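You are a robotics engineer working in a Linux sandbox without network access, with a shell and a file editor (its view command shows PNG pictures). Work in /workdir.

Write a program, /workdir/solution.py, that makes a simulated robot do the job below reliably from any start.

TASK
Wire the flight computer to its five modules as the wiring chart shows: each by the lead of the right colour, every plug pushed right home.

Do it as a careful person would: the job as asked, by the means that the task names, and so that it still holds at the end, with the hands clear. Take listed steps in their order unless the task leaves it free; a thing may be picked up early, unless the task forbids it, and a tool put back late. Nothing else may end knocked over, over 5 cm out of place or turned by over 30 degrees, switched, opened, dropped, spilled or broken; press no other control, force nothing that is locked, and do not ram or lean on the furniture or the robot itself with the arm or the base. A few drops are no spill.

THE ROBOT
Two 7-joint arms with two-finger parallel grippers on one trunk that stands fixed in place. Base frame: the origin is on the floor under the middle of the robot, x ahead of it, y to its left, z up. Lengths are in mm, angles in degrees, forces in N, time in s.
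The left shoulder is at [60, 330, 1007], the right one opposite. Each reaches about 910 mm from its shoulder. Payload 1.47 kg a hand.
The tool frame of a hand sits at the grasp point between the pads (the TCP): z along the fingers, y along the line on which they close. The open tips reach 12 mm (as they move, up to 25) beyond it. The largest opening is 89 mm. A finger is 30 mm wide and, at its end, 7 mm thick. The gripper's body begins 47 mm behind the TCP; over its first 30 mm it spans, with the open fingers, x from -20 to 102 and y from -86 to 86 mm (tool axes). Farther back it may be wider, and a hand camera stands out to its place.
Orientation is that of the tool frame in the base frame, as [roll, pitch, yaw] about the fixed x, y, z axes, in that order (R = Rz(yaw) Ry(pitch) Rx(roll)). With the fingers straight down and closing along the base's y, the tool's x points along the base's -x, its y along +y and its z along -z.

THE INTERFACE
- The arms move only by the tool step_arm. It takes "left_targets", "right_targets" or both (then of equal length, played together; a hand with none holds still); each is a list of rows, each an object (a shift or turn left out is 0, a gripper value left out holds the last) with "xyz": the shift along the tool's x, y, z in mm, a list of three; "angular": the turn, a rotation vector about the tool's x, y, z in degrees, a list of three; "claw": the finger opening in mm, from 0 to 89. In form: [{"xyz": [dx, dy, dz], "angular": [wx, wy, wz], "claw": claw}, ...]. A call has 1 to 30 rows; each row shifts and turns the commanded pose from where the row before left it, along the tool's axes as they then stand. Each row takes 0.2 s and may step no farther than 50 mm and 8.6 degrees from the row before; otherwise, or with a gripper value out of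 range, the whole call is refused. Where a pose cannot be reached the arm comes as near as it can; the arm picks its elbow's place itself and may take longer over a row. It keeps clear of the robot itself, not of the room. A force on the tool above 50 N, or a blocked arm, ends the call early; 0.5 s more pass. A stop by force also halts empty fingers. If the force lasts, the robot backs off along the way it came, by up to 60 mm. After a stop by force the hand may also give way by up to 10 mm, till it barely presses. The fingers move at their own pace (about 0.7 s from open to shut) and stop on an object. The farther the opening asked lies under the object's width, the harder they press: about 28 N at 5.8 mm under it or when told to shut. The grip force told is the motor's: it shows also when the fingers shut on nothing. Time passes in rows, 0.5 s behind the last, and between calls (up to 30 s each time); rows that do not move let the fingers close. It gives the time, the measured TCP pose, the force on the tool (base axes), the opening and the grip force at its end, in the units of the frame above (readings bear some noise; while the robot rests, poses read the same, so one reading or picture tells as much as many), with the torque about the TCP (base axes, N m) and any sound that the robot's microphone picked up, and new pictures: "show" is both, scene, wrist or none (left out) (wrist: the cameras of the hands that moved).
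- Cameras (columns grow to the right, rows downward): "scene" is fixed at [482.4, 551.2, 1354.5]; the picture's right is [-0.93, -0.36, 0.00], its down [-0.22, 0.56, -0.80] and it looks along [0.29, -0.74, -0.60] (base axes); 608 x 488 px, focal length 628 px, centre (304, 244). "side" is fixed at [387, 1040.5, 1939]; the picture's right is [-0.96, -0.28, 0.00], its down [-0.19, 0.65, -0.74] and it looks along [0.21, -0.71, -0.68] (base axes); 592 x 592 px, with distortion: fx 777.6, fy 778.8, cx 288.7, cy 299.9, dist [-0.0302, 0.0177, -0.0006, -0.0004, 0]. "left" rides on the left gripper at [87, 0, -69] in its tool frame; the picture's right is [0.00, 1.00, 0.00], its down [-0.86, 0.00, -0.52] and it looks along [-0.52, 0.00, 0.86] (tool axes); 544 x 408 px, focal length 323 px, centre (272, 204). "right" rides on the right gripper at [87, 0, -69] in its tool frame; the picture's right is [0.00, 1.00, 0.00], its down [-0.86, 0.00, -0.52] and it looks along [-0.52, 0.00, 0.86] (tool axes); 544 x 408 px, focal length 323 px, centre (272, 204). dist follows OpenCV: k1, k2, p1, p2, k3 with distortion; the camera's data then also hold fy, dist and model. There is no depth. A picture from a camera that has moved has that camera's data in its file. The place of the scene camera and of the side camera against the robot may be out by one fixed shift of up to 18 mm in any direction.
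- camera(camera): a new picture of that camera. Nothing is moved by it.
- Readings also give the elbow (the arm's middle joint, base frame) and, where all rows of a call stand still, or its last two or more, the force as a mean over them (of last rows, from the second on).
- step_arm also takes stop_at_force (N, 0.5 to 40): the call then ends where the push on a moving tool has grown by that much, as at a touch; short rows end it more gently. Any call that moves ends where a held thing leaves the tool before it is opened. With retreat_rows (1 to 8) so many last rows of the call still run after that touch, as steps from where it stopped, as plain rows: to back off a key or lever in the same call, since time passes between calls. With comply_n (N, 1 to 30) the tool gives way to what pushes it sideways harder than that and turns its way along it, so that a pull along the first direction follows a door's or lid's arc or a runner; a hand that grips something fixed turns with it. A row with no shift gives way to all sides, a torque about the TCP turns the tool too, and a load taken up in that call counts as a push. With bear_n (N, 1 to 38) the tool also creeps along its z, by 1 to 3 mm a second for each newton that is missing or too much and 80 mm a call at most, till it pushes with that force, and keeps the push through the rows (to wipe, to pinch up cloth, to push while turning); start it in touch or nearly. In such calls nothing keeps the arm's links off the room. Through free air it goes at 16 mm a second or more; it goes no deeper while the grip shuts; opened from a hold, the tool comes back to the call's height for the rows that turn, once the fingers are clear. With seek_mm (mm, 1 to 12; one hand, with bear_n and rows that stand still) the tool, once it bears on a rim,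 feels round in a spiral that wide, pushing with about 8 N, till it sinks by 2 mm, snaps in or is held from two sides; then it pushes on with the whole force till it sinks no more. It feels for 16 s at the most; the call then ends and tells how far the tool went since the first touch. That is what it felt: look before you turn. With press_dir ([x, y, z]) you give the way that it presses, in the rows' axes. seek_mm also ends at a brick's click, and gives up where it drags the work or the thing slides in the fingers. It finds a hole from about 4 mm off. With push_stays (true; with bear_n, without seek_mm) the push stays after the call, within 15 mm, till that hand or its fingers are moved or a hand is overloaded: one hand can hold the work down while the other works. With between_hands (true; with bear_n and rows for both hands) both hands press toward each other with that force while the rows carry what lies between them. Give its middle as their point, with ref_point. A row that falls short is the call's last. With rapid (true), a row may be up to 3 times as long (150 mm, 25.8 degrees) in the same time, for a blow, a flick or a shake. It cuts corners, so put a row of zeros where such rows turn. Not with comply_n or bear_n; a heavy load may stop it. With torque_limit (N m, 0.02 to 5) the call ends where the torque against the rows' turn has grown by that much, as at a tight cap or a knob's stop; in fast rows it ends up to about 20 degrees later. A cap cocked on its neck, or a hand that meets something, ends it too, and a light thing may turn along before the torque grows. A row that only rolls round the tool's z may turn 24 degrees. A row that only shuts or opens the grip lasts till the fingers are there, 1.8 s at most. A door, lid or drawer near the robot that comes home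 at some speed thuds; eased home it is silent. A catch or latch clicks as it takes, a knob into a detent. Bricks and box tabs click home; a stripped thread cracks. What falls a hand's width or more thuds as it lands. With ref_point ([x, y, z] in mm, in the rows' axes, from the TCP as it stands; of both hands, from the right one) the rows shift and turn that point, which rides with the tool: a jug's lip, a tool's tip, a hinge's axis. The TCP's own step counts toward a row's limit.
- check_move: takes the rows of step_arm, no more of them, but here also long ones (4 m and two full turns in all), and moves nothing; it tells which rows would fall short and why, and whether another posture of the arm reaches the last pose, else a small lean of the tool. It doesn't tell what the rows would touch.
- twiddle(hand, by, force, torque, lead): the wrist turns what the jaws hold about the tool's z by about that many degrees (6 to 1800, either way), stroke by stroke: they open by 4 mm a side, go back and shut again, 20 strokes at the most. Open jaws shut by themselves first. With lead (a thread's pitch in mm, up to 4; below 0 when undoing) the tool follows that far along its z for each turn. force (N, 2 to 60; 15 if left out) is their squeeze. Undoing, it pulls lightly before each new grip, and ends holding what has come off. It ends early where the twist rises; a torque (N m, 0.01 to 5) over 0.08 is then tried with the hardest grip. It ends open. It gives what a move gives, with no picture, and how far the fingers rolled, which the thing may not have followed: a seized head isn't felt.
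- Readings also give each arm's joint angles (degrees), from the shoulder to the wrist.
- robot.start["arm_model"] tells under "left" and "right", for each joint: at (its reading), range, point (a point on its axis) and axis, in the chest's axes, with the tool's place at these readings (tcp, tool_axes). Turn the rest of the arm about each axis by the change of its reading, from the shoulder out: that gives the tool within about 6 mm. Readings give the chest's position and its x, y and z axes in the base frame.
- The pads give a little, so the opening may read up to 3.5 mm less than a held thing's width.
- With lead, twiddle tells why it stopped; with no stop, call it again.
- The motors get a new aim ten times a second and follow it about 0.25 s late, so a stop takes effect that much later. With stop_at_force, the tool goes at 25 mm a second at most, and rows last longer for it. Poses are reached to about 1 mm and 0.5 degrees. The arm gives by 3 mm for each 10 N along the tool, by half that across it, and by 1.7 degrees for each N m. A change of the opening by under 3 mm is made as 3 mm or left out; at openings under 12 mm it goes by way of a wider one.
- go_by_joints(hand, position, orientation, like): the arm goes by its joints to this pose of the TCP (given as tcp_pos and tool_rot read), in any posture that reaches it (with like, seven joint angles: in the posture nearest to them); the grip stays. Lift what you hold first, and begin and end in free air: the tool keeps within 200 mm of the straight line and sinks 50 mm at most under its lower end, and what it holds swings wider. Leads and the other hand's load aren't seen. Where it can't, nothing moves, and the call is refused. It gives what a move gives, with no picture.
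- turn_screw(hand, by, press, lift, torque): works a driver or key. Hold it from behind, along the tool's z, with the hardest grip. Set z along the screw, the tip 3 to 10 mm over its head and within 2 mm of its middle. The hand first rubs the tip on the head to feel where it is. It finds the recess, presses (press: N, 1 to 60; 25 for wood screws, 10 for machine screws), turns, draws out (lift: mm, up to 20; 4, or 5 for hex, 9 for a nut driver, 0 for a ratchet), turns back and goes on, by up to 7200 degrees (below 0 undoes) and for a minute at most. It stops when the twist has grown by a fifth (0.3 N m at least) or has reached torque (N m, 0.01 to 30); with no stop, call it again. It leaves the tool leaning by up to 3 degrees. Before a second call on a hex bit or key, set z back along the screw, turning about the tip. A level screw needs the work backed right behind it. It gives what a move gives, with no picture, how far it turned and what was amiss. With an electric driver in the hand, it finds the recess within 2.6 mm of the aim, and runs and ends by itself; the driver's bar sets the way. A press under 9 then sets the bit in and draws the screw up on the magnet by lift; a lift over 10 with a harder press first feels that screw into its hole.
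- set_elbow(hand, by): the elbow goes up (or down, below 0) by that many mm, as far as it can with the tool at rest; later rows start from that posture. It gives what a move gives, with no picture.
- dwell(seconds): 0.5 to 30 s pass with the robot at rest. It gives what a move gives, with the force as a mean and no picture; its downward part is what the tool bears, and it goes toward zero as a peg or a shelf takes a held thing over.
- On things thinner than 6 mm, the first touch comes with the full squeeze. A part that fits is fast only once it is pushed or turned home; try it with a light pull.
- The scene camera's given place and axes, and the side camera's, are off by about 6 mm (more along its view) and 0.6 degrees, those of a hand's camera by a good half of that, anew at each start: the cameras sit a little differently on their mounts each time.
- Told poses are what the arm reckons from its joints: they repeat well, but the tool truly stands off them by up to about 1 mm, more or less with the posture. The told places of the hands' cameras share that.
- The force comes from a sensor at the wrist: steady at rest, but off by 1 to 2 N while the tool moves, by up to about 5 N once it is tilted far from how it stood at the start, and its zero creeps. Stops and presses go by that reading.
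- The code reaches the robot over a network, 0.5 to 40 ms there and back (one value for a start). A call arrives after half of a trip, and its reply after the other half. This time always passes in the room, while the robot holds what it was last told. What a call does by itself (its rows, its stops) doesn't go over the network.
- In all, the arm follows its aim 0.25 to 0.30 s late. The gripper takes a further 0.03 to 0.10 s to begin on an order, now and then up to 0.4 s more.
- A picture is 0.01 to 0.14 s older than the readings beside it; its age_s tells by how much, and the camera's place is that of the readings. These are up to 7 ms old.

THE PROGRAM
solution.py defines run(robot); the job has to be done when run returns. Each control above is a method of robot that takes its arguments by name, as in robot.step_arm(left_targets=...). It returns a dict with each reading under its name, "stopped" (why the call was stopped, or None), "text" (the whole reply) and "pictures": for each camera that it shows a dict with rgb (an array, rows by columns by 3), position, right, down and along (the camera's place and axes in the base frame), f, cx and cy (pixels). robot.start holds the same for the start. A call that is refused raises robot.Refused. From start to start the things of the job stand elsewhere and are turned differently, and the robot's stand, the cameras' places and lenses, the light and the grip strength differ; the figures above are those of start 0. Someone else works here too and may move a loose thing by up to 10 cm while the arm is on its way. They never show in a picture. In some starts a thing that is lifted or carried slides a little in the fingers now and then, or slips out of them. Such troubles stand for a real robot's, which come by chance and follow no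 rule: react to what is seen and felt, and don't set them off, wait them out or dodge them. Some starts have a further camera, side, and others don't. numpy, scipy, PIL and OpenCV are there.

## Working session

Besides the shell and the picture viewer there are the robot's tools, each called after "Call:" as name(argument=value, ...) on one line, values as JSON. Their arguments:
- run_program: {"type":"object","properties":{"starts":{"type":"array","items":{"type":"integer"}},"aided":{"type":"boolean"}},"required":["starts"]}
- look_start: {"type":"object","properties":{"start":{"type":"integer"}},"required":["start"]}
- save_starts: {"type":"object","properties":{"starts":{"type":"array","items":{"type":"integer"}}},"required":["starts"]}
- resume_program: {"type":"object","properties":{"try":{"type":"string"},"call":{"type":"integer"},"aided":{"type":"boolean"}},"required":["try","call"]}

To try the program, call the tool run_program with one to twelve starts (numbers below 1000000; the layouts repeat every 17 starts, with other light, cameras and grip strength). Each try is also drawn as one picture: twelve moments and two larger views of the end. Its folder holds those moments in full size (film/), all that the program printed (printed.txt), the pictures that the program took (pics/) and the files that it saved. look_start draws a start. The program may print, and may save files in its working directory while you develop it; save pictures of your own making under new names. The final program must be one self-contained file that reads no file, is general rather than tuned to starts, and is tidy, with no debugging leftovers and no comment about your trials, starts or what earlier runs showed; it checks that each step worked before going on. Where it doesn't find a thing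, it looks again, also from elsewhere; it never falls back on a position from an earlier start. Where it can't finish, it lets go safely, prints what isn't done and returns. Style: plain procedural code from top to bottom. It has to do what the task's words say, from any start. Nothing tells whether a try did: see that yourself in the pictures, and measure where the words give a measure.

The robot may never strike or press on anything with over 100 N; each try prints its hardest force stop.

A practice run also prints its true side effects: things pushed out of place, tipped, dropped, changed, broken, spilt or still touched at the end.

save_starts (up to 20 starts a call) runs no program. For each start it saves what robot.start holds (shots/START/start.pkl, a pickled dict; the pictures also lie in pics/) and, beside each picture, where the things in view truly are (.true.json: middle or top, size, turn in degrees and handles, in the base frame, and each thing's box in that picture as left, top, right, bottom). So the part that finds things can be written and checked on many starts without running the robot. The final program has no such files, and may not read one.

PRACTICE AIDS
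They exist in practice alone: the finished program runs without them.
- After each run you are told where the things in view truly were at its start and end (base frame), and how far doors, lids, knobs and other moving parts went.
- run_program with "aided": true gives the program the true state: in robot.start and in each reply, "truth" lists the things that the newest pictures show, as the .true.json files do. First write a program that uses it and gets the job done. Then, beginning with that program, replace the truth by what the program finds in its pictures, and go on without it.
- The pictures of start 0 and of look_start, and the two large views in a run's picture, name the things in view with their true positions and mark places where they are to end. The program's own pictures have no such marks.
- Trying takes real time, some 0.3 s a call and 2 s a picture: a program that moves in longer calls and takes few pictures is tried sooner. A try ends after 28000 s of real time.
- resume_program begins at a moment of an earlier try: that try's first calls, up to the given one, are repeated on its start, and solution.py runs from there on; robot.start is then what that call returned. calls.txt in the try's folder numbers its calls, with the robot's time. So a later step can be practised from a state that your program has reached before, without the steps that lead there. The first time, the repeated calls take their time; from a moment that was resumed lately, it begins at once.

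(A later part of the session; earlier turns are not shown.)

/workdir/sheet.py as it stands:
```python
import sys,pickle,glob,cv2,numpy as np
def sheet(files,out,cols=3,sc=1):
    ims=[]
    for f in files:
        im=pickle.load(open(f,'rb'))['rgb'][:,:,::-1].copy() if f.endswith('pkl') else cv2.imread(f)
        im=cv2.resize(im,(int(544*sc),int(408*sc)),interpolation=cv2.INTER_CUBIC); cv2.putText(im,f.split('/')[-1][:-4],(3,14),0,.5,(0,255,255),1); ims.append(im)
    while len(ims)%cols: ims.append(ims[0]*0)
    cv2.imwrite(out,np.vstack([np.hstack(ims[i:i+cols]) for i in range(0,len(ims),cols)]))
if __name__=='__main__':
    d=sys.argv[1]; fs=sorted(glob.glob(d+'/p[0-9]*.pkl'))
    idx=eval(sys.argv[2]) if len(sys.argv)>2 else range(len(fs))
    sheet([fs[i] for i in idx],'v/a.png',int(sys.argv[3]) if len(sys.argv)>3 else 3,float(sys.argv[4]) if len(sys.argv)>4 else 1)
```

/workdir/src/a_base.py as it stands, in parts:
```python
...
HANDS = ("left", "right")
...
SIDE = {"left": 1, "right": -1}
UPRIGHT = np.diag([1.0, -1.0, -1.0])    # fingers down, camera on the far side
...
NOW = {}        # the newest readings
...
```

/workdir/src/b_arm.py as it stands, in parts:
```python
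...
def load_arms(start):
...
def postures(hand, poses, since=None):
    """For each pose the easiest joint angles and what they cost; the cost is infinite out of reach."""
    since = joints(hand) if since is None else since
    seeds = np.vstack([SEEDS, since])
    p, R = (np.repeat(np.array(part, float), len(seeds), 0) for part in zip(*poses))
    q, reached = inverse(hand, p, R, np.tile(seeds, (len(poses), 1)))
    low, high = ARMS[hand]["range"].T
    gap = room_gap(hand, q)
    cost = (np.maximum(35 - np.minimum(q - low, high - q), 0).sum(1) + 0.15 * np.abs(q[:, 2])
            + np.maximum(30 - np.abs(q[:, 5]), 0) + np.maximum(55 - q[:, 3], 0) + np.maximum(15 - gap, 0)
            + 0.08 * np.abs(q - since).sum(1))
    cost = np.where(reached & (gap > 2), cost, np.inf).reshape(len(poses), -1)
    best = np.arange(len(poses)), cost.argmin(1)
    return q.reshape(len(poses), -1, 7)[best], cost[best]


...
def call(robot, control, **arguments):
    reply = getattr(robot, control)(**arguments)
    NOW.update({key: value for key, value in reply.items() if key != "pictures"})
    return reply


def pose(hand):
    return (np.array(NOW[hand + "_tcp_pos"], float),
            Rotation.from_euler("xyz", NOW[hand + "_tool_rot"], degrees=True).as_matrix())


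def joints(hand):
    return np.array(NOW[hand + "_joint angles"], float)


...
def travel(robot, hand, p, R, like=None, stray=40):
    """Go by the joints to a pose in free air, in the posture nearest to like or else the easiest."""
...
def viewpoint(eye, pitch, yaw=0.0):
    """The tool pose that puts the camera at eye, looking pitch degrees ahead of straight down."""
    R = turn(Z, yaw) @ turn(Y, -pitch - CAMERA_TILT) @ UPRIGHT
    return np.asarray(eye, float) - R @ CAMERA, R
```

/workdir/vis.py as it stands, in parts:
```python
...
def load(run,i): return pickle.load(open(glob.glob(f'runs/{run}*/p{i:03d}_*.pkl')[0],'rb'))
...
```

Call:
run_program(starts=[1,5,14,19], aided=true)

```text
start 1: the program crashed; ended at 22 s after 16 calls; force stops 0; side effects: none; picture: runs/012_start1/film.png
truly, at the start (base frame, mm): white lead middle [826.0, 221.0, 743.0]; white plug middle [722.0, 262.0, 745.0], turned -97.0 degrees; white plug middle [715.0, 207.0, 745.0], turned -97.0 degrees; yellow lead middle [801.0, 114.0, 743.0]; yellow plug middle [687.0, 126.0, 746.0], turned -82.0 degrees; yellow plug middle [695.0, 70.0, 746.0], turned -82.0 degrees; green lead middle [788.0, 9.0, 743.0]; green plug middle [679.0, -22.0, 746.0], turned -60.0 degrees; green plug middle [707.0, -70.0, 746.0], turned -60.0 degrees; blue lead middle [790.0, -155.0, 743.0]; blue plug middle [689.0, -129.0, 746.0], turned -107.0 degrees; blue plug middle [673.0, -182.0, 746.0], turned -107.0 degrees; red lead middle [842.0, -245.0, 743.0]; red plug middle [740.0, -195.0, 746.0], turned -84.0 degrees; red plug middle [746.0, -250.0, 746.0], turned -85.0 degrees; brown carton back wall middle [415.0, 735.0, 751.0], turned to 178.0 degrees (shut 90.0, open 0.0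)
truly, at the end (base frame, mm): white lead middle [826.0, 221.0, 743.0]; white plug middle [722.0, 262.0, 745.0], turned -97.0 degrees; white plug middle [715.0, 207.0, 745.0], turned -97.0 degrees; yellow lead middle [801.0, 114.0, 743.0]; yellow plug middle [687.0, 126.0, 746.0], turned -82.0 degrees; yellow plug middle [695.0, 70.0, 746.0], turned -82.0 degrees; green lead middle [788.0, 9.0, 743.0]; green plug middle [679.0, -22.0, 746.0], turned -60.0 degrees; green plug middle [707.0, -70.0, 746.0], turned -60.0 degrees; blue lead middle [790.0, -155.0, 743.0]; blue plug middle [689.0, -129.0, 746.0], turned -107.0 degrees; blue plug middle [673.0, -182.0, 746.0], turned -107.0 degrees; red lead middle [842.0, -245.0, 743.0]; red plug middle [740.0, -195.0, 746.0], turned -84.0 degrees; red plug middle [746.0, -250.0, 746.0], turned -85.0 degrees; red tape gun middle [464.0, 449.0, 769.0], turned 2.0 degrees
truly, parts that move: brown carton back wall turns from 90 (shut) to 0 (open) degrees: 178 at the start, 178 to 178 on the way, 178 at the end
right 3.5 [ 13.   2. -13. 117.   1.  30.  -0.]
left 7.8 [ 16.   9.   5. 108. -20.  36.  34.]
22.4 [-41.  81.  80. 118. 174.  78. 104.]
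Traceback (most recent call last):
  File "solution.py", line 279, in run
    travel(robot,'right',*viewpoint([670,y,920],-31)); snap(robot,'right','_sock')
    ~~~~~~^^^^^^^^^^^^^^^^^^^^^^^^^^^^^^^^^^^^^^^^^^^
  File "solution.py", line 250, in travel
    raise Trouble(f"the {hand} hand found no way: {refusal}") from None
<run_path>.Trouble: the right hand found no way: it found no way there; nothing moved

start 5: the program crashed; ended at 24 s after 16 calls; force stops 0; side effects: none; picture: runs/012_start5/film.png
truly, at the start (base frame, mm): white lead middle [813.0, 65.0, 743.0]; white plug middle [715.0, 120.0, 745.0], turned -104.0 degrees; white plug middle [702.0, 66.0, 746.0], turned -106.0 degrees; yellow lead middle [809.0, 18.0, 744.0]; yellow plug middle [695.0, 24.0, 746.0], turned -81.0 degrees; yellow plug middle [706.0, -31.0, 746.0], turned -79.0 degrees; green lead middle [801.0, -134.0, 744.0]; green plug middle [702.0, -79.0, 746.0], turned -106.0 degrees; green plug middle [688.0, -133.0, 746.0], turned -103.0 degrees; blue lead middle [820.0, -208.0, 744.0]; blue plug middle [709.0, -233.0, 746.0], turned -65.0 degrees; blue plug middle [733.0, -280.0, 746.0], turned -64.0 degrees; red lead middle [799.0, -446.0, 743.0]; red plug middle [718.0, -369.0, 746.0], turned -119.0 degrees; red plug middle [691.0, -418.0, 746.0], turned -119.0 degrees; red tape gun middle [464.0, 349.0, 769.0], turned 2.0 degrees
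truly, at the end (base frame, mm): white lead middle [813.0, 65.0, 743.0]; white plug middle [715.0, 120.0, 745.0], turned -104.0 degrees; white plug middle [702.0, 66.0, 746.0], turned -106.0 degrees; yellow lead middle [809.0, 18.0, 744.0]; yellow plug middle [695.0, 24.0, 746.0], turned -81.0 degrees; yellow plug middle [706.0, -31.0, 746.0], turned -79.0 degrees; green lead middle [801.0, -134.0, 744.0]; green plug middle [702.0, -79.0, 746.0], turned -106.0 degrees; green plug middle [688.0, -133.0, 746.0], turned -103.0 degrees; blue lead middle [820.0, -208.0, 744.0]; blue plug middle [709.0, -233.0, 746.0], turned -65.0 degrees; blue plug middle [733.0, -280.0, 746.0], turned -64.0 degrees; red lead middle [799.0, -446.0, 743.0]; red plug middle [718.0, -369.0, 746.0], turned -119.0 degrees; red plug middle [691.0, -418.0, 746.0], turned -119.0 degrees; red tape gun middle [464.0, 349.0, 769.0], turned 2.0 degrees
left 4.4 [ 20.   9.   1. 107. -19.  36.  34.]
right 8.9 [ -7.   2.   7. 118.  -1.  30.   0.]
23.6 [-41.  81.  80. 118. 174.  78. 105.]
Traceback (most recent call last):
  File "solution.py", line 279, in run
    travel(robot,'right',*viewpoint([670,y,920],-31)); snap(robot,'right','_sock')
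    ~~~~~~^^^^^^^^^^^^^^^^^^^^^^^^^^^^^^^^^^^^^^^^^^^
  File "solution.py", line 250, in travel
    raise Trouble(f"the {hand} hand found no way: {refusal}") from None
<run_path>.Trouble: the right hand found no way: it found no way there; nothing moved

start 14: the program crashed; ended at 23 s after 15 calls; force stops 0; side effects: none; picture: runs/012_start14/film.png
truly, at the start (base frame, mm): white lead middle [816.0, 117.0, 743.0]; white plug middle [705.0, 104.0, 745.0], turned -69.0 degrees; white plug middle [725.0, 51.0, 745.0], turned -69.0 degrees; yellow lead middle [809.0, -88.0, 743.0]; yellow plug middle [721.0, -16.0, 746.0], turned -115.0 degrees; yellow plug middle [697.0, -66.0, 746.0], turned -115.0 degrees; green lead middle [804.0, -229.0, 744.0]; green plug middle [720.0, -154.0, 746.0], turned -120.0 degrees; green plug middle [692.0, -202.0, 746.0], turned -120.0 degrees; blue lead middle [844.0, -285.0, 743.0]; blue plug middle [776.0, -228.0, 746.0], turned -87.0 degrees; blue plug middle [779.0, -284.0, 746.0], turned -88.0 degrees; red lead middle [805.0, -378.0, 743.0]; red plug middle [693.0, -386.0, 746.0], turned -72.0 degrees; red plug middle [711.0, -439.0, 746.0], turned -72.0 degrees; red tape gun middle [464.0, 299.0, 769.0], turned 2.0 degrees
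truly, at the end (base frame, mm): white lead middle [816.0, 117.0, 743.0]; white plug middle [705.0, 104.0, 745.0], turned -69.0 degrees; white plug middle [725.0, 51.0, 745.0], turned -69.0 degrees; yellow lead middle [809.0, -88.0, 743.0]; yellow plug middle [721.0, -16.0, 746.0], turned -115.0 degrees; yellow plug middle [697.0, -66.0, 746.0], turned -115.0 degrees; green lead middle [804.0, -229.0, 744.0]; green plug middle [720.0, -154.0, 746.0], turned -120.0 degrees; green plug middle [692.0, -202.0, 746.0], turned -120.0 degrees; blue lead middle [844.0, -285.0, 743.0]; blue plug middle [776.0, -228.0, 746.0], turned -87.0 degrees; blue plug middle [779.0, -284.0, 746.0], turned -88.0 degrees; red lead middle [805.0, -378.0, 743.0]; red plug middle [693.0, -386.0, 746.0], turned -72.0 degrees; red plug middle [711.0, -439.0, 746.0], turned -72.0 degrees; blue screw tin middle [462.0, 415.0, 756.0], turned -90.0 degrees
left 4.3 [ 22.   9.  -1. 107. -18.  36.  33.]
right 8.1 [-10.   2.  10. 118.  -1.  29.   1.]
23.3 [-41.  81.  80. 118. 174.  78. 104.]
Traceback (most recent call last):
  File "solution.py", line 279, in run
    travel(robot,'right',*viewpoint([670,y,920],-31)); snap(robot,'right','_sock')
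    ~~~~~~^^^^^^^^^^^^^^^^^^^^^^^^^^^^^^^^^^^^^^^^^^^
  File "solution.py", line 250, in travel
    raise Trouble(f"the {hand} hand found no way: {refusal}") from None
<run_path>.Trouble: the right hand found no way: it found no way there; nothing moved

start 19: the program crashed; ended at 23 s after 15 calls; force stops 0; side effects: none; picture: runs/012_start19/film.png
truly, at the start (base frame, mm): white lead middle [802.0, 180.0, 744.0]; white plug middle [714.0, 250.0, 745.0], turned -113.0 degrees; white plug middle [692.0, 198.0, 745.0], turned -113.0 degrees; yellow lead middle [808.0, 135.0, 743.0]; yellow plug middle [692.0, 156.0, 746.0], turned -90.0 degrees; yellow plug middle [702.0, 101.0, 746.0], turned -87.0 degrees; green lead middle [794.0, 5.0, 743.0]; green plug middle [680.0, 6.0, 746.0], turned -77.0 degrees; green plug middle [693.0, -48.0, 746.0], turned -77.0 degrees; blue lead middle [834.0, -146.0, 743.0]; blue plug middle [730.0, -119.0, 746.0], turned -99.0 degrees; blue plug middle [722.0, -175.0, 746.0], turned -99.0 degrees; red lead middle [814.0, -329.0, 743.0]; red plug middle [724.0, -263.0, 746.0], turned -111.0 degrees; red plug middle [703.0, -315.0, 746.0], turned -111.0 degrees; red tape gun middle [464.0, 449.0, 769.0], turned 2.0 degrees
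truly, at the end (base frame, mm): white lead middle [802.0, 180.0, 744.0]; white plug middle [714.0, 250.0, 745.0], turned -113.0 degrees; white plug middle [692.0, 198.0, 745.0], turned -113.0 degrees; yellow lead middle [808.0, 135.0, 743.0]; yellow plug middle [692.0, 156.0, 746.0], turned -90.0 degrees; yellow plug middle [702.0, 101.0, 746.0], turned -87.0 degrees; green lead middle [794.0, 5.0, 743.0]; green plug middle [680.0, 6.0, 746.0], turned -77.0 degrees; green plug middle [693.0, -48.0, 746.0], turned -77.0 degrees; blue lead middle [834.0, -146.0, 743.0]; blue plug middle [730.0, -119.0, 746.0], turned -99.0 degrees; blue plug middle [722.0, -175.0, 746.0], turned -99.0 degrees; red lead middle [814.0, -329.0, 743.0]; red plug middle [724.0, -263.0, 746.0], turned -111.0 degrees; red plug middle [703.0, -315.0, 746.0], turned -111.0 degrees; red tape gun middle [464.0, 449.0, 769.0], turned 2.0 degrees
left 4.4 [ 20.   9.   2. 107. -19.  36.  34.]
right 7.9 [ 11.   2. -11. 117.   0.  30.  -0.]
22.6 [-41.  81.  80. 118. 174.  78. 104.]
Traceback (most recent call last):
  File "solution.py", line 279, in run
    travel(robot,'right',*viewpoint([670,y,920],-31)); snap(robot,'right','_sock')
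    ~~~~~~^^^^^^^^^^^^^^^^^^^^^^^^^^^^^^^^^^^^^^^^^^^
  File "solution.py", line 250, in travel
    raise Trouble(f"the {hand} hand found no way: {refusal}") from None
<run_path>.Trouble: the right hand found no way: it found no way there; nothing moved
```

```bash
cd /workdir && python3 -c "
from sheet import sheet
import glob
fs=[]
for s in (1,5,14):
    f=sorted(glob.glob(f'runs/012_start{s}/p*.pkl')); fs+=[f[0],f[2],f[4]]
sheet(fs,'v/a.png',3,1.1)"
```

```text
(no output)
```

View /workdir/v/a.png

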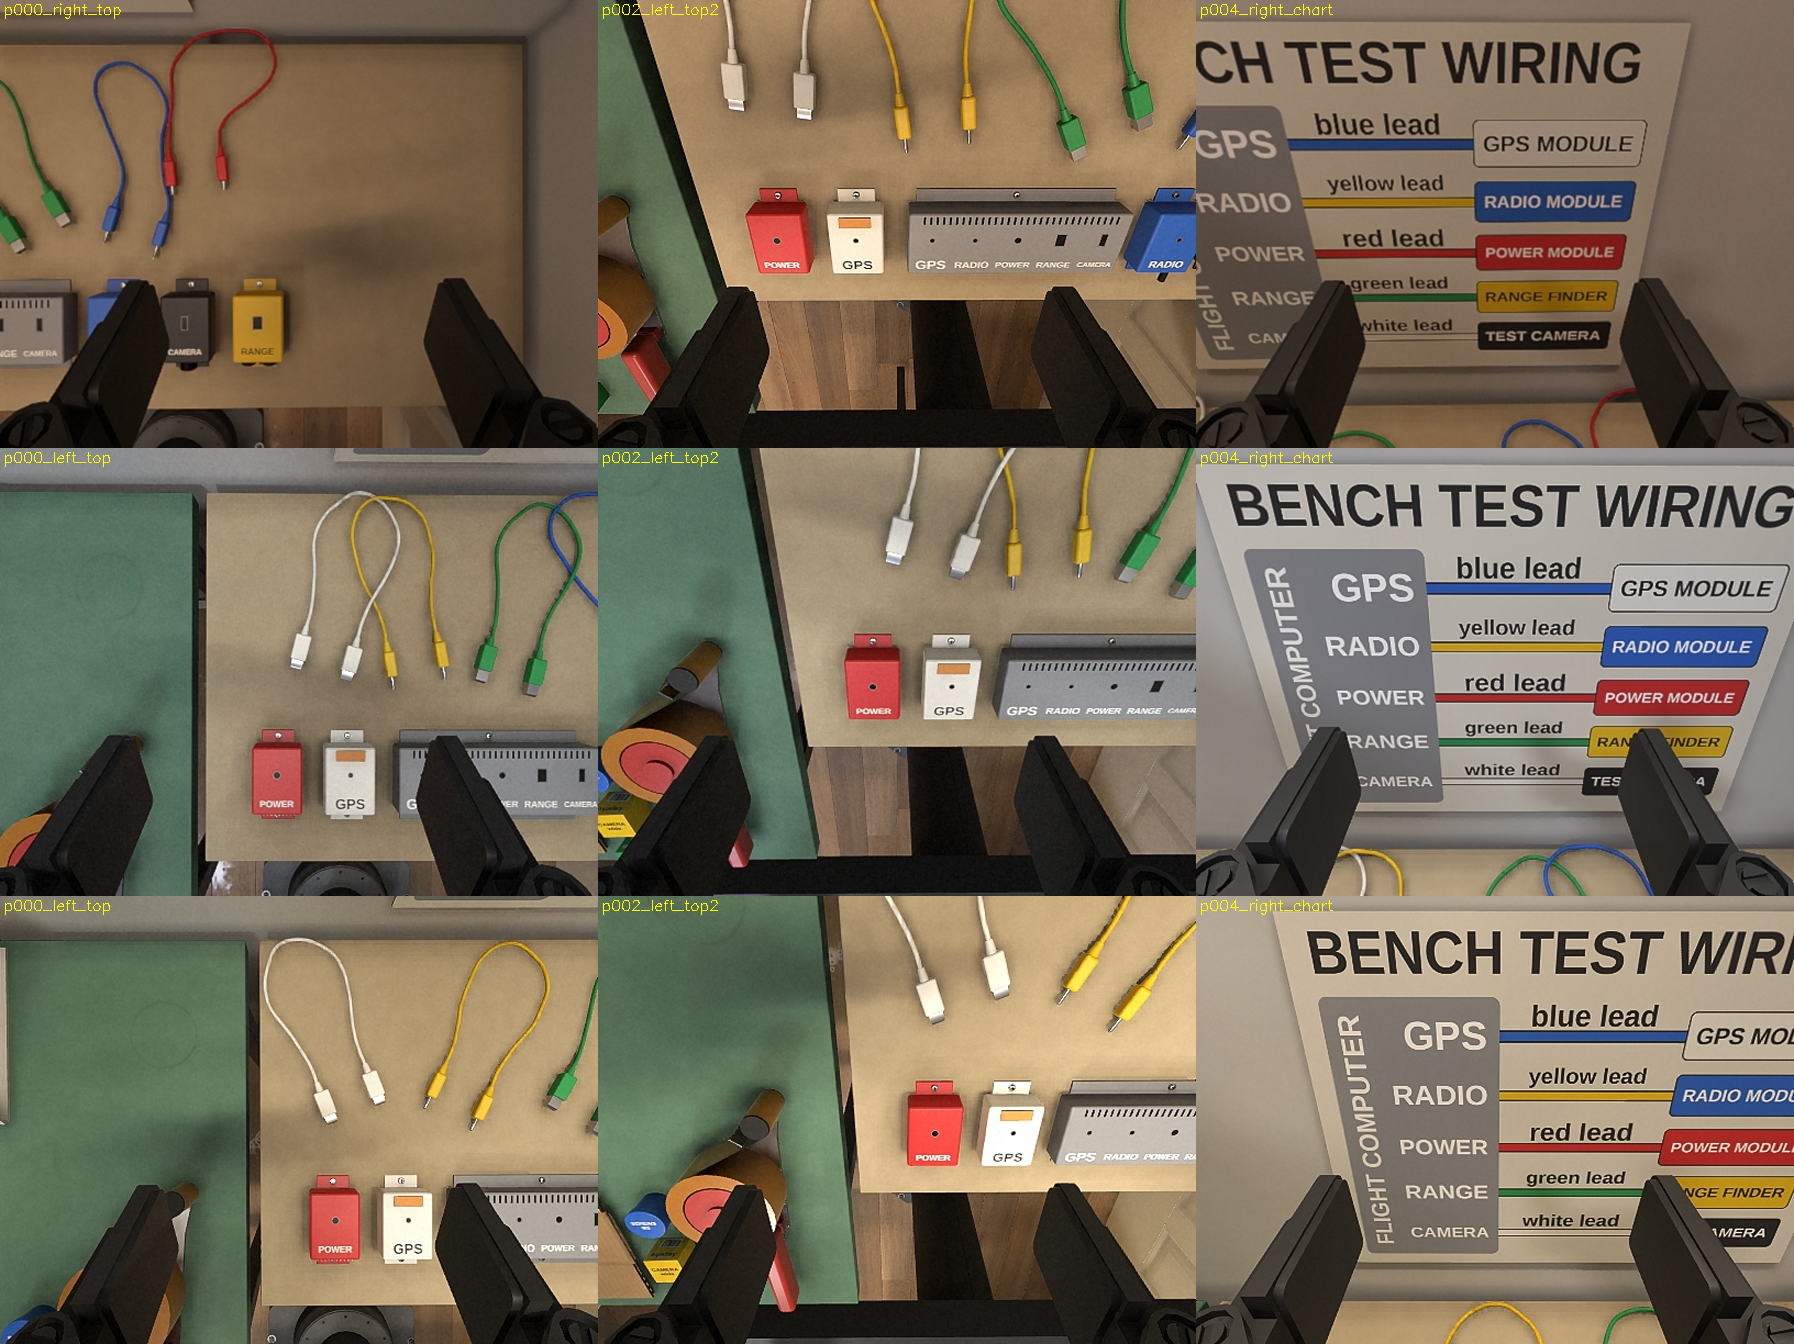

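```bash
cd /workdir && python3 - <<'EOF'
s=open('src/b_arm.py').read()
s=s.replace("""            + 0.08 * np.abs(q - since).sum(1))
""","""            + np.maximum(np.abs(q[:, [2, 4]]) - (45, 110), 0).sum(1) + 0.08 * np.abs(q - since).sum(1))
""")
open('src/b_arm.py','w').write(s)
EOF
cat > src/x_survey.py <<'EOF'
import pickle
N=[0]
def snap(robot,c,tag=''):
    pic=call(robot,'camera',camera=c)['pictures'][c]
    pic['S']={k:v for k,v in NOW.items() if k not in('text','arm_model')}
    pickle.dump(pic,open(f'p{N[0]:03d}_{c}{tag}.pkl','wb')); N[0]+=1
    return pic
def run(robot):
    NOW.update(robot.start); load_arms(robot.start)
    order=sorted(HANDS,key=lambda h:abs(pose(h)[0][1]))
    for h in order: travel(robot,h,np.array([430,SIDE[h]*360,1050.]),UPRIGHT,like=[0,0,0,110,0,70,0],stray=80)
    for h in HANDS: travel(robot,h,*viewpoint([770,-100+SIDE[h]*160,1060],-31))
    for h in HANDS: snap(robot,h,'_row')
    for h in HANDS: travel(robot,h,*viewpoint([700,-100+SIDE[h]*160,1130],0))
    for h in HANDS: snap(robot,h,'_top')
    travel(robot,'left',np.array([430,380,1050.]),UPRIGHT)
    travel(robot,'right',*viewpoint([500,-150,1080],55)); snap(robot,'right','_chart'); print(np.round(joints('right')))
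    for y in (-60,-170,-280,-390):
        travel(robot,'right',*viewpoint([670,y,920],-31)); snap(robot,'right','_sock')
    for y in (-200,-320):
        travel(robot,'right',*viewpoint([700,y,1000],0)); snap(robot,'right','_plug')
    travel(robot,'right',np.array([430,-380,1050.]),UPRIGHT)
    for y in (-50,60,170):
        travel(robot,'left',*viewpoint([670,y,920],-31)); snap(robot,'left','_sock')
    for y in (200,80,-40):
        travel(robot,'left',*viewpoint([680,y,1000],0)); snap(robot,'left','_plug')
EOF
cat src/a_base.py src/b_arm.py src/x_survey.py > solution.py
```

```text
(no output)
```

Call:
run_program(starts=[1,5,14,19,24,29,30,33], aided=true)

```text
start 1: the program ran to its end; ended at 54 s after 45 calls; force stops 0; side effects: none; picture: runs/013_start1/film.png
truly, at the start (base frame, mm): white lead middle [826.0, 221.0, 743.0]; white plug middle [722.0, 262.0, 745.0], turned -97.0 degrees; white plug middle [715.0, 207.0, 745.0], turned -97.0 degrees; yellow lead middle [801.0, 114.0, 743.0]; yellow plug middle [687.0, 126.0, 746.0], turned -82.0 degrees; yellow plug middle [695.0, 70.0, 746.0], turned -82.0 degrees; green lead middle [788.0, 9.0, 743.0]; green plug middle [679.0, -22.0, 746.0], turned -60.0 degrees; green plug middle [707.0, -70.0, 746.0], turned -60.0 degrees; blue lead middle [790.0, -155.0, 743.0]; blue plug middle [689.0, -129.0, 746.0], turned -107.0 degrees; blue plug middle [673.0, -182.0, 746.0], turned -107.0 degrees; red lead middle [842.0, -245.0, 743.0]; red plug middle [740.0, -195.0, 746.0], turned -84.0 degrees; red plug middle [746.0, -250.0, 746.0], turned -85.0 degrees; brown carton back wall middle [415.0, 735.0, 751.0], turned to 178.0 degrees (shut 90.0, open 0.0)
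truly, at the end (base frame, mm): white lead middle [826.0, 221.0, 743.0]; white plug middle [722.0, 262.0, 745.0], turned -97.0 degrees; white plug middle [715.0, 207.0, 745.0], turned -97.0 degrees; yellow lead middle [801.0, 114.0, 743.0]; yellow plug middle [687.0, 126.0, 746.0], turned -82.0 degrees; yellow plug middle [695.0, 70.0, 746.0], turned -82.0 degrees; green lead middle [788.0, 9.0, 743.0]; green plug middle [679.0, -22.0, 746.0], turned -60.0 degrees; green plug middle [707.0, -70.0, 746.0], turned -60.0 degrees; blue lead middle [790.0, -155.0, 743.0]; blue plug middle [689.0, -129.0, 746.0], turned -107.0 degrees; blue plug middle [673.0, -182.0, 746.0], turned -107.0 degrees; red lead middle [842.0, -245.0, 743.0]; red plug middle [740.0, -195.0, 746.0], turned -84.0 degrees; red plug middle [746.0, -250.0, 746.0], turned -85.0 degrees
truly, parts that move: brown carton back wall turns from 90 (shut) to 0 (open) degrees: 178 at the start, 178 to 178 on the way, 178 at the end
[107.  97. -94. 153. -14. -47. 105.]

start 5: the program ran to its end; ended at 56 s after 46 calls; force stops 0; side effects: none; picture: runs/013_start5/film.png
truly, at the start (base frame, mm): white lead middle [813.0, 65.0, 743.0]; white plug middle [715.0, 120.0, 745.0], turned -104.0 degrees; white plug middle [702.0, 66.0, 746.0], turned -106.0 degrees; yellow lead middle [809.0, 18.0, 744.0]; yellow plug middle [695.0, 24.0, 746.0], turned -81.0 degrees; yellow plug middle [706.0, -31.0, 746.0], turned -79.0 degrees; green lead middle [801.0, -134.0, 744.0]; green plug middle [702.0, -79.0, 746.0], turned -106.0 degrees; green plug middle [688.0, -133.0, 746.0], turned -103.0 degrees; blue lead middle [820.0, -208.0, 744.0]; blue plug middle [709.0, -233.0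, 746.0], turned -65.0 degrees; blue plug middle [733.0, -280.0, 746.0], turned -64.0 degrees; red lead middle [799.0, -446.0, 743.0]; red plug middle [718.0, -369.0, 746.0], turned -119.0 degrees; red plug middle [691.0, -418.0, 746.0], turned -119.0 degrees; red tape gun middle [464.0, 349.0, 769.0], turned 2.0 degrees
truly, at the end (base frame, mm): white lead middle [813.0, 65.0, 743.0]; white plug middle [715.0, 120.0, 745.0], turned -104.0 degrees; white plug middle [702.0, 66.0, 746.0], turned -106.0 degrees; yellow lead middle [809.0, 18.0, 744.0]; yellow plug middle [695.0, 24.0, 746.0], turned -81.0 degrees; yellow plug middle [706.0, -31.0, 746.0], turned -79.0 degrees; green lead middle [801.0, -134.0, 744.0]; green plug middle [702.0, -79.0, 746.0], turned -106.0 degrees; green plug middle [688.0, -133.0, 746.0], turned -103.0 degrees; blue lead middle [820.0, -208.0, 744.0]; blue plug middle [709.0, -233.0, 746.0], turned -65.0 degrees; blue plug middle [733.0, -280.0, 746.0], turned -64.0 degrees; red lead middle [799.0, -446.0, 743.0]; red plug middle [718.0, -369.0, 746.0], turned -119.0 degrees; red plug middle [691.0, -418.0, 746.0], turned -119.0 degrees; red tape gun middle [464.0, 349.0, 769.0], turned 2.0 degrees
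[107.  97. -94. 153. -14. -47. 105.]

start 14: the program ran to its end; ended at 53 s after 45 calls; force stops 0; side effects: none; picture: runs/013_start14/film.png
truly, at the start (base frame, mm): white lead middle [816.0, 117.0, 743.0]; white plug middle [705.0, 104.0, 745.0], turned -69.0 degrees; white plug middle [725.0, 51.0, 745.0], turned -69.0 degrees; yellow lead middle [809.0, -88.0, 743.0]; yellow plug middle [721.0, -16.0, 746.0], turned -115.0 degrees; yellow plug middle [697.0, -66.0, 746.0], turned -115.0 degrees; green lead middle [804.0, -229.0, 744.0]; green plug middle [720.0, -154.0, 746.0], turned -120.0 degrees; green plug middle [692.0, -202.0, 746.0], turned -120.0 degrees; blue lead middle [844.0, -285.0, 743.0]; blue plug middle [776.0, -228.0, 746.0], turned -87.0 degrees; blue plug middle [779.0, -284.0, 746.0], turned -88.0 degrees; red lead middle [805.0, -378.0, 743.0]; red plug middle [693.0, -386.0, 746.0], turned -72.0 degrees; red plug middle [711.0, -439.0, 746.0], turned -72.0 degrees; red tape gun middle [464.0, 299.0, 769.0], turned 2.0 degrees
truly, at the end (base frame, mm): white lead middle [816.0, 117.0, 743.0]; white plug middle [705.0, 104.0, 745.0], turned -69.0 degrees; white plug middle [725.0, 51.0, 745.0], turned -69.0 degrees; yellow lead middle [809.0, -88.0, 743.0]; yellow plug middle [721.0, -16.0, 746.0], turned -115.0 degrees; yellow plug middle [697.0, -66.0, 746.0], turned -115.0 degrees; green lead middle [804.0, -229.0, 744.0]; green plug middle [720.0, -154.0, 746.0], turned -120.0 degrees; green plug middle [692.0, -202.0, 746.0], turned -120.0 degrees; blue lead middle [844.0, -285.0, 743.0]; blue plug middle [776.0, -228.0, 746.0], turned -87.0 degrees; blue plug middle [779.0, -284.0, 746.0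], turned -88.0 degrees; red lead middle [805.0, -378.0, 743.0]; red plug middle [693.0, -386.0, 746.0], turned -72.0 degrees; red plug middle [711.0, -439.0, 746.0], turned -72.0 degrees; red tape gun middle [464.0, 299.0, 769.0], turned 2.0 degrees
[107.  97. -94. 153. -14. -47. 105.]

start 19: the program ran to its end; ended at 54 s after 45 calls; force stops 0; side effects: none; picture: runs/013_start19/film.png
truly, at the start (base frame, mm): white lead middle [802.0, 180.0, 744.0]; white plug middle [714.0, 250.0, 745.0], turned -113.0 degrees; white plug middle [692.0, 198.0, 745.0], turned -113.0 degrees; yellow lead middle [808.0, 135.0, 743.0]; yellow plug middle [692.0, 156.0, 746.0], turned -90.0 degrees; yellow plug middle [702.0, 101.0, 746.0], turned -87.0 degrees; green lead middle [794.0, 5.0, 743.0]; green plug middle [680.0, 6.0, 746.0], turned -77.0 degrees; green plug middle [693.0, -48.0, 746.0], turned -77.0 degrees; blue lead middle [834.0, -146.0, 743.0]; blue plug middle [730.0, -119.0, 746.0], turned -99.0 degrees; blue plug middle [722.0, -175.0, 746.0], turned -99.0 degrees; red lead middle [814.0, -329.0, 743.0]; red plug middle [724.0, -263.0, 746.0], turned -111.0 degrees; red plug middle [703.0, -315.0, 746.0], turned -111.0 degrees; red tape gun middle [464.0, 449.0, 769.0], turned 2.0 degrees
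truly, at the end (base frame, mm): white lead middle [802.0, 180.0, 744.0]; white plug middle [714.0, 250.0, 745.0], turned -113.0 degrees; white plug middle [692.0, 198.0, 745.0], turned -113.0 degrees; yellow lead middle [808.0, 135.0, 743.0]; yellow plug middle [692.0, 156.0, 746.0], turned -90.0 degrees; yellow plug middle [702.0, 101.0, 746.0], turned -87.0 degrees; green lead middle [794.0, 5.0, 743.0]; green plug middle [680.0, 6.0, 746.0], turned -77.0 degrees; green plug middle [693.0, -48.0, 746.0], turned -77.0 degrees; blue lead middle [834.0, -146.0, 743.0]; blue plug middle [730.0, -119.0, 746.0], turned -99.0 degrees; blue plug middle [722.0, -175.0, 746.0], turned -99.0 degrees; red lead middle [814.0, -329.0, 743.0]; red plug middle [724.0, -263.0, 746.0], turned -111.0 degrees; red plug middle [703.0, -315.0, 746.0], turned -111.0 degrees
[107.  96. -94. 153. -14. -47. 105.]

start 24: the program ran to its end; ended at 54 s after 45 calls; force stops 0; side effects: none; picture: runs/013_start24/film.png
truly, at the start (base frame, mm): white lead middle [827.0, 99.0, 743.0]; white plug middle [718.0, 77.0, 745.0], turned -64.0 degrees; white plug middle [743.0, 26.0, 745.0], turned -64.0 degrees; yellow lead middle [810.0, -97.0, 745.0]; yellow plug middle [720.0, -36.0, 746.0], turned -110.0 degrees; yellow plug middle [698.0, -69.0, 746.0], turned -113.0 degrees; green lead middle [796.0, -147.0, 743.0]; green plug middle [681.0, -135.0, 746.0], turned -83.0 degrees; green plug middle [692.0, -190.0, 746.0], turned -83.0 degrees; blue lead middle [777.0, -323.0, 743.0]; blue plug middle [676.0, -271.0, 746.0], turned -103.0 degrees; blue plug middle [663.0, -325.0, 746.0], turned -103.0 degrees; red lead middle [846.0, -394.0, 743.0]; red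 plug middle [744.0, -373.0, 746.0], turned -86.0 degrees; red plug middle [747.0, -429.0, 746.0], turned -87.0 degrees; red tape gun middle [464.0, 299.0, 769.0], turned 2.0 degrees
truly, at the end (base frame, mm): white lead middle [827.0, 99.0, 743.0]; white plug middle [718.0, 77.0, 745.0], turned -64.0 degrees; white plug middle [743.0, 26.0, 745.0], turned -64.0 degrees; yellow lead middle [810.0, -97.0, 745.0]; yellow plug middle [720.0, -36.0, 746.0], turned -110.0 degrees; yellow plug middle [698.0, -69.0, 746.0], turned -113.0 degrees; green lead middle [796.0, -147.0, 743.0]; green plug middle [681.0, -135.0, 746.0], turned -83.0 degrees; green plug middle [692.0, -190.0, 746.0], turned -83.0 degrees; blue lead middle [777.0, -323.0, 743.0]; blue plug middle [676.0, -271.0, 746.0], turned -103.0 degrees; blue plug middle [663.0, -325.0, 746.0], turned -103.0 degrees; red lead middle [846.0, -394.0, 743.0]; red plug middle [744.0, -373.0, 746.0], turned -86.0 degrees; red plug middle [747.0, -429.0, 746.0], turned -87.0 degrees; red tape gun middle [464.0, 299.0, 769.0], turned 2.0 degrees
[107.  97. -94. 153. -14. -46. 105.]

start 29: the program ran to its end; ended at 58 s after 45 calls; force stops 0; side effects: none; picture: runs/013_start29/film.png
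truly, at the start (base frame, mm): white lead middle [794.0, 103.0, 743.0]; white plug middle [683.0, 110.0, 745.0], turned -79.0 degrees; white plug middle [694.0, 55.0, 745.0], turned -79.0 degrees; yellow lead middle [778.0, -75.0, 743.0]; yellow plug middle [668.0, -46.0, 746.0], turned -91.0 degrees; yellow plug middle [667.0, -102.0, 746.0], turned -91.0 degrees; green lead middle [797.0, -181.0, 743.0]; green plug middle [688.0, -149.0, 746.0], turned -92.0 degrees; green plug middle [686.0, -205.0, 746.0], turned -92.0 degrees; blue lead middle [785.0, -314.0, 743.0]; blue plug middle [694.0, -245.0, 746.0], turned -113.0 degrees; blue plug middle [672.0, -297.0, 746.0], turned -113.0 degrees; red lead middle [827.0, -445.0, 743.0]; red plug middle [737.0, -377.0, 746.0], turned -113.0 degrees; red plug middle [716.0, -429.0, 746.0], turned -113.0 degrees; red tape gun middle [464.0, 299.0, 769.0], turned 2.0 degrees
truly, at the end (base frame, mm): white lead middle [794.0, 103.0, 743.0]; white plug middle [683.0, 110.0, 745.0], turned -79.0 degrees; white plug middle [694.0, 55.0, 745.0], turned -79.0 degrees; yellow lead middle [778.0, -75.0, 743.0]; yellow plug middle [668.0, -46.0, 746.0], turned -91.0 degrees; yellow plug middle [667.0, -102.0, 746.0], turned -91.0 degrees; green lead middle [797.0, -181.0, 743.0]; green plug middle [688.0, -149.0, 746.0], turned -92.0 degrees; green plug middle [686.0, -205.0, 746.0], turned -92.0 degrees; blue lead middle [785.0, -314.0, 743.0]; blue plug middle [694.0, -245.0, 746.0], turned -113.0 degrees; red lead middle [827.0, -445.0, 743.0]; red plug middle [737.0, -377.0, 746.0], turned -113.0 degrees; red plug middle [716.0, -429.0, 746.0], turned -113.0 degrees; red tape gun middle [464.0, 299.0, 769.0], turned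 2.0 degrees
[107.  97. -94. 153. -14. -47. 105.]

start 30: the program ran to its end; ended at 54 s after 45 calls; force stops 0; side effects: none; picture: runs/013_start30/film.png
truly, at the start (base frame, mm): white lead middle [828.0, 138.0, 743.0]; white plug middle [699.0, 141.0, 745.0], turned -81.0 degrees; white plug middle [747.0, 94.0, 746.0], turned -87.0 degrees; yellow lead middle [814.0, 50.0, 744.0]; yellow plug middle [702.0, 42.0, 746.0], turned -73.0 degrees; yellow plug middle [716.0, -9.0, 746.0], turned -69.0 degrees; green lead middle [802.0, -210.0, 743.0]; green plug middle [729.0, -123.0, 746.0], turned -126.0 degrees; green plug middle [696.0, -169.0, 746.0], turned -125.0 degrees; blue lead middle [849.0, -292.0, 748.0]; blue plug middle [785.0, -193.0, 746.0], turned -116.0 degrees; blue plug middle [759.0, -244.0, 746.0], turned -117.0 degrees; red lead middle [781.0, -425.0, 743.0]; red plug middle [679.0, -378.0, 746.0], turned -101.0 degrees; red plug middle [669.0, -433.0, 746.0], turned -101.0 degrees; red tape gun middle [464.0, 349.0, 769.0], turned 2.0 degrees
truly, at the end (base frame, mm): white lead middle [828.0, 138.0, 743.0]; white plug middle [699.0, 141.0, 745.0], turned -81.0 degrees; white plug middle [747.0, 94.0, 746.0], turned -87.0 degrees; yellow lead middle [814.0, 50.0, 744.0]; yellow plug middle [702.0, 42.0, 746.0], turned -73.0 degrees; yellow plug middle [716.0, -9.0, 746.0], turned -69.0 degrees; green lead middle [802.0, -210.0, 743.0]; green plug middle [729.0, -123.0, 746.0], turned -126.0 degrees; green plug middle [696.0, -169.0, 746.0], turned -125.0 degrees; blue lead middle [849.0, -292.0, 748.0]; blue plug middle [785.0, -193.0, 746.0], turned -116.0 degrees; blue plug middle [759.0, -244.0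, 746.0], turned -117.0 degrees; red lead middle [781.0, -425.0, 743.0]; red plug middle [679.0, -378.0, 746.0], turned -101.0 degrees; red plug middle [669.0, -433.0, 746.0], turned -101.0 degrees; red tape gun middle [464.0, 349.0, 769.0], turned 2.0 degrees
[107.  97. -94. 153. -14. -47. 105.]

start 33: the program ran to its end; ended at 53 s after 45 calls; force stops 0; side effects: none; picture: runs/013_start33/film.png
truly, at the start (base frame, mm): white lead middle [790.0, 35.0, 743.0]; white plug middle [681.0, 61.0, 745.0], turned -89.0 degrees; white plug middle [682.0, 5.0, 745.0], turned -89.0 degrees; yellow lead middle [807.0, -58.0, 743.0]; yellow plug middle [694.0, -45.0, 746.0], turned -82.0 degrees; yellow plug middle [701.0, -100.0, 746.0], turned -82.0 degrees; green lead middle [788.0, -221.0, 743.0]; green plug middle [687.0, -169.0, 746.0], turned -103.0 degrees; green plug middle [675.0, -224.0, 746.0], turned -103.0 degrees; blue lead middle [842.0, -263.0, 744.0]; blue plug middle [733.0, -274.0, 746.0], turned -69.0 degrees; blue plug middle [753.0, -327.0, 746.0], turned -69.0 degrees; red lead middle [834.0, -407.0, 743.0]; red plug middle [722.0, -394.0, 746.0], turned -69.0 degrees; red plug middle [742.0, -447.0, 746.0], turned -69.0 degrees; red tape gun middle [464.0, 299.0, 769.0], turned 2.0 degrees
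truly, at the end (base frame, mm): white lead middle [790.0, 35.0, 743.0]; white plug middle [681.0, 61.0, 745.0], turned -89.0 degrees; white plug middle [682.0, 5.0, 745.0], turned -89.0 degrees; yellow lead middle [807.0, -58.0, 743.0]; yellow plug middle [694.0, -45.0, 746.0], turned -82.0 degrees; yellow plug middle [701.0, -100.0, 746.0], turned -82.0 degrees; green lead middle [788.0, -221.0, 743.0]; green plug middle [687.0, -169.0, 746.0], turned -103.0 degrees; green plug middle [675.0, -224.0, 746.0], turned -103.0 degrees; blue lead middle [842.0, -263.0, 744.0]; blue plug middle [733.0, -274.0, 746.0], turned -69.0 degrees; blue plug middle [753.0, -327.0, 746.0], turned -69.0 degrees; red lead middle [834.0, -407.0, 743.0]; red plug middle [722.0, -394.0, 746.0], turned -69.0 degrees; red plug middle [742.0, -447.0, 746.0], turned -69.0 degrees
[107.  97. -94. 153. -14. -47. 105.]
```

```bash
cd /workdir && cat > t2.py <<'EOF'
import pickle,glob,cv2,numpy as np
A=np.array([[0,1,0],[-.857,0,-.515],[-.515,0,.857]])
def pr(P): 
    d=(np.array(P,float)-[87,0,-69])@A.T; return np.stack([272+323*d[...,0]/d[...,2],204+323*d[...,1]/d[...,2]],-1)
out=[]
for f in ['runs/013_start5/p004_right_chart.pkl','runs/013_start14/p002_left_top.pkl','runs/013_start29/p003_right_top.pkl']:
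    p=pickle.load(open(f,'rb')); im=p['rgb'][:,:,::-1]
    im=(255*(im/255.)**.55).astype(np.uint8); s=4
    im=cv2.resize(im,None,fx=s,fy=s,interpolation=cv2.INTER_CUBIC)
    for sg in(-1,1):
        for P in [(15,44.4,12),(-15,44.4,12),(15,51.4,12),(15,51.4,-15),(15,44.4,-20),(-15,44.4,-20)]:
            u,v=pr(np.array(P)*[1,sg,1]); cv2.circle(im,(int(u*s),int(v*s)),2,(0,0,255),-1)
    out.append(np.hstack([im[240*s:,:180*s],im[240*s:,364*s:]])[:560])
    print(p['S']['left_opening'],p['S']['right_opening'])
cv2.imwrite('v/a.png',np.vstack(out))
EOF
python3 t2.py
```

```text
88.8 88.8
88.8 88.8
88.8 88.8
```

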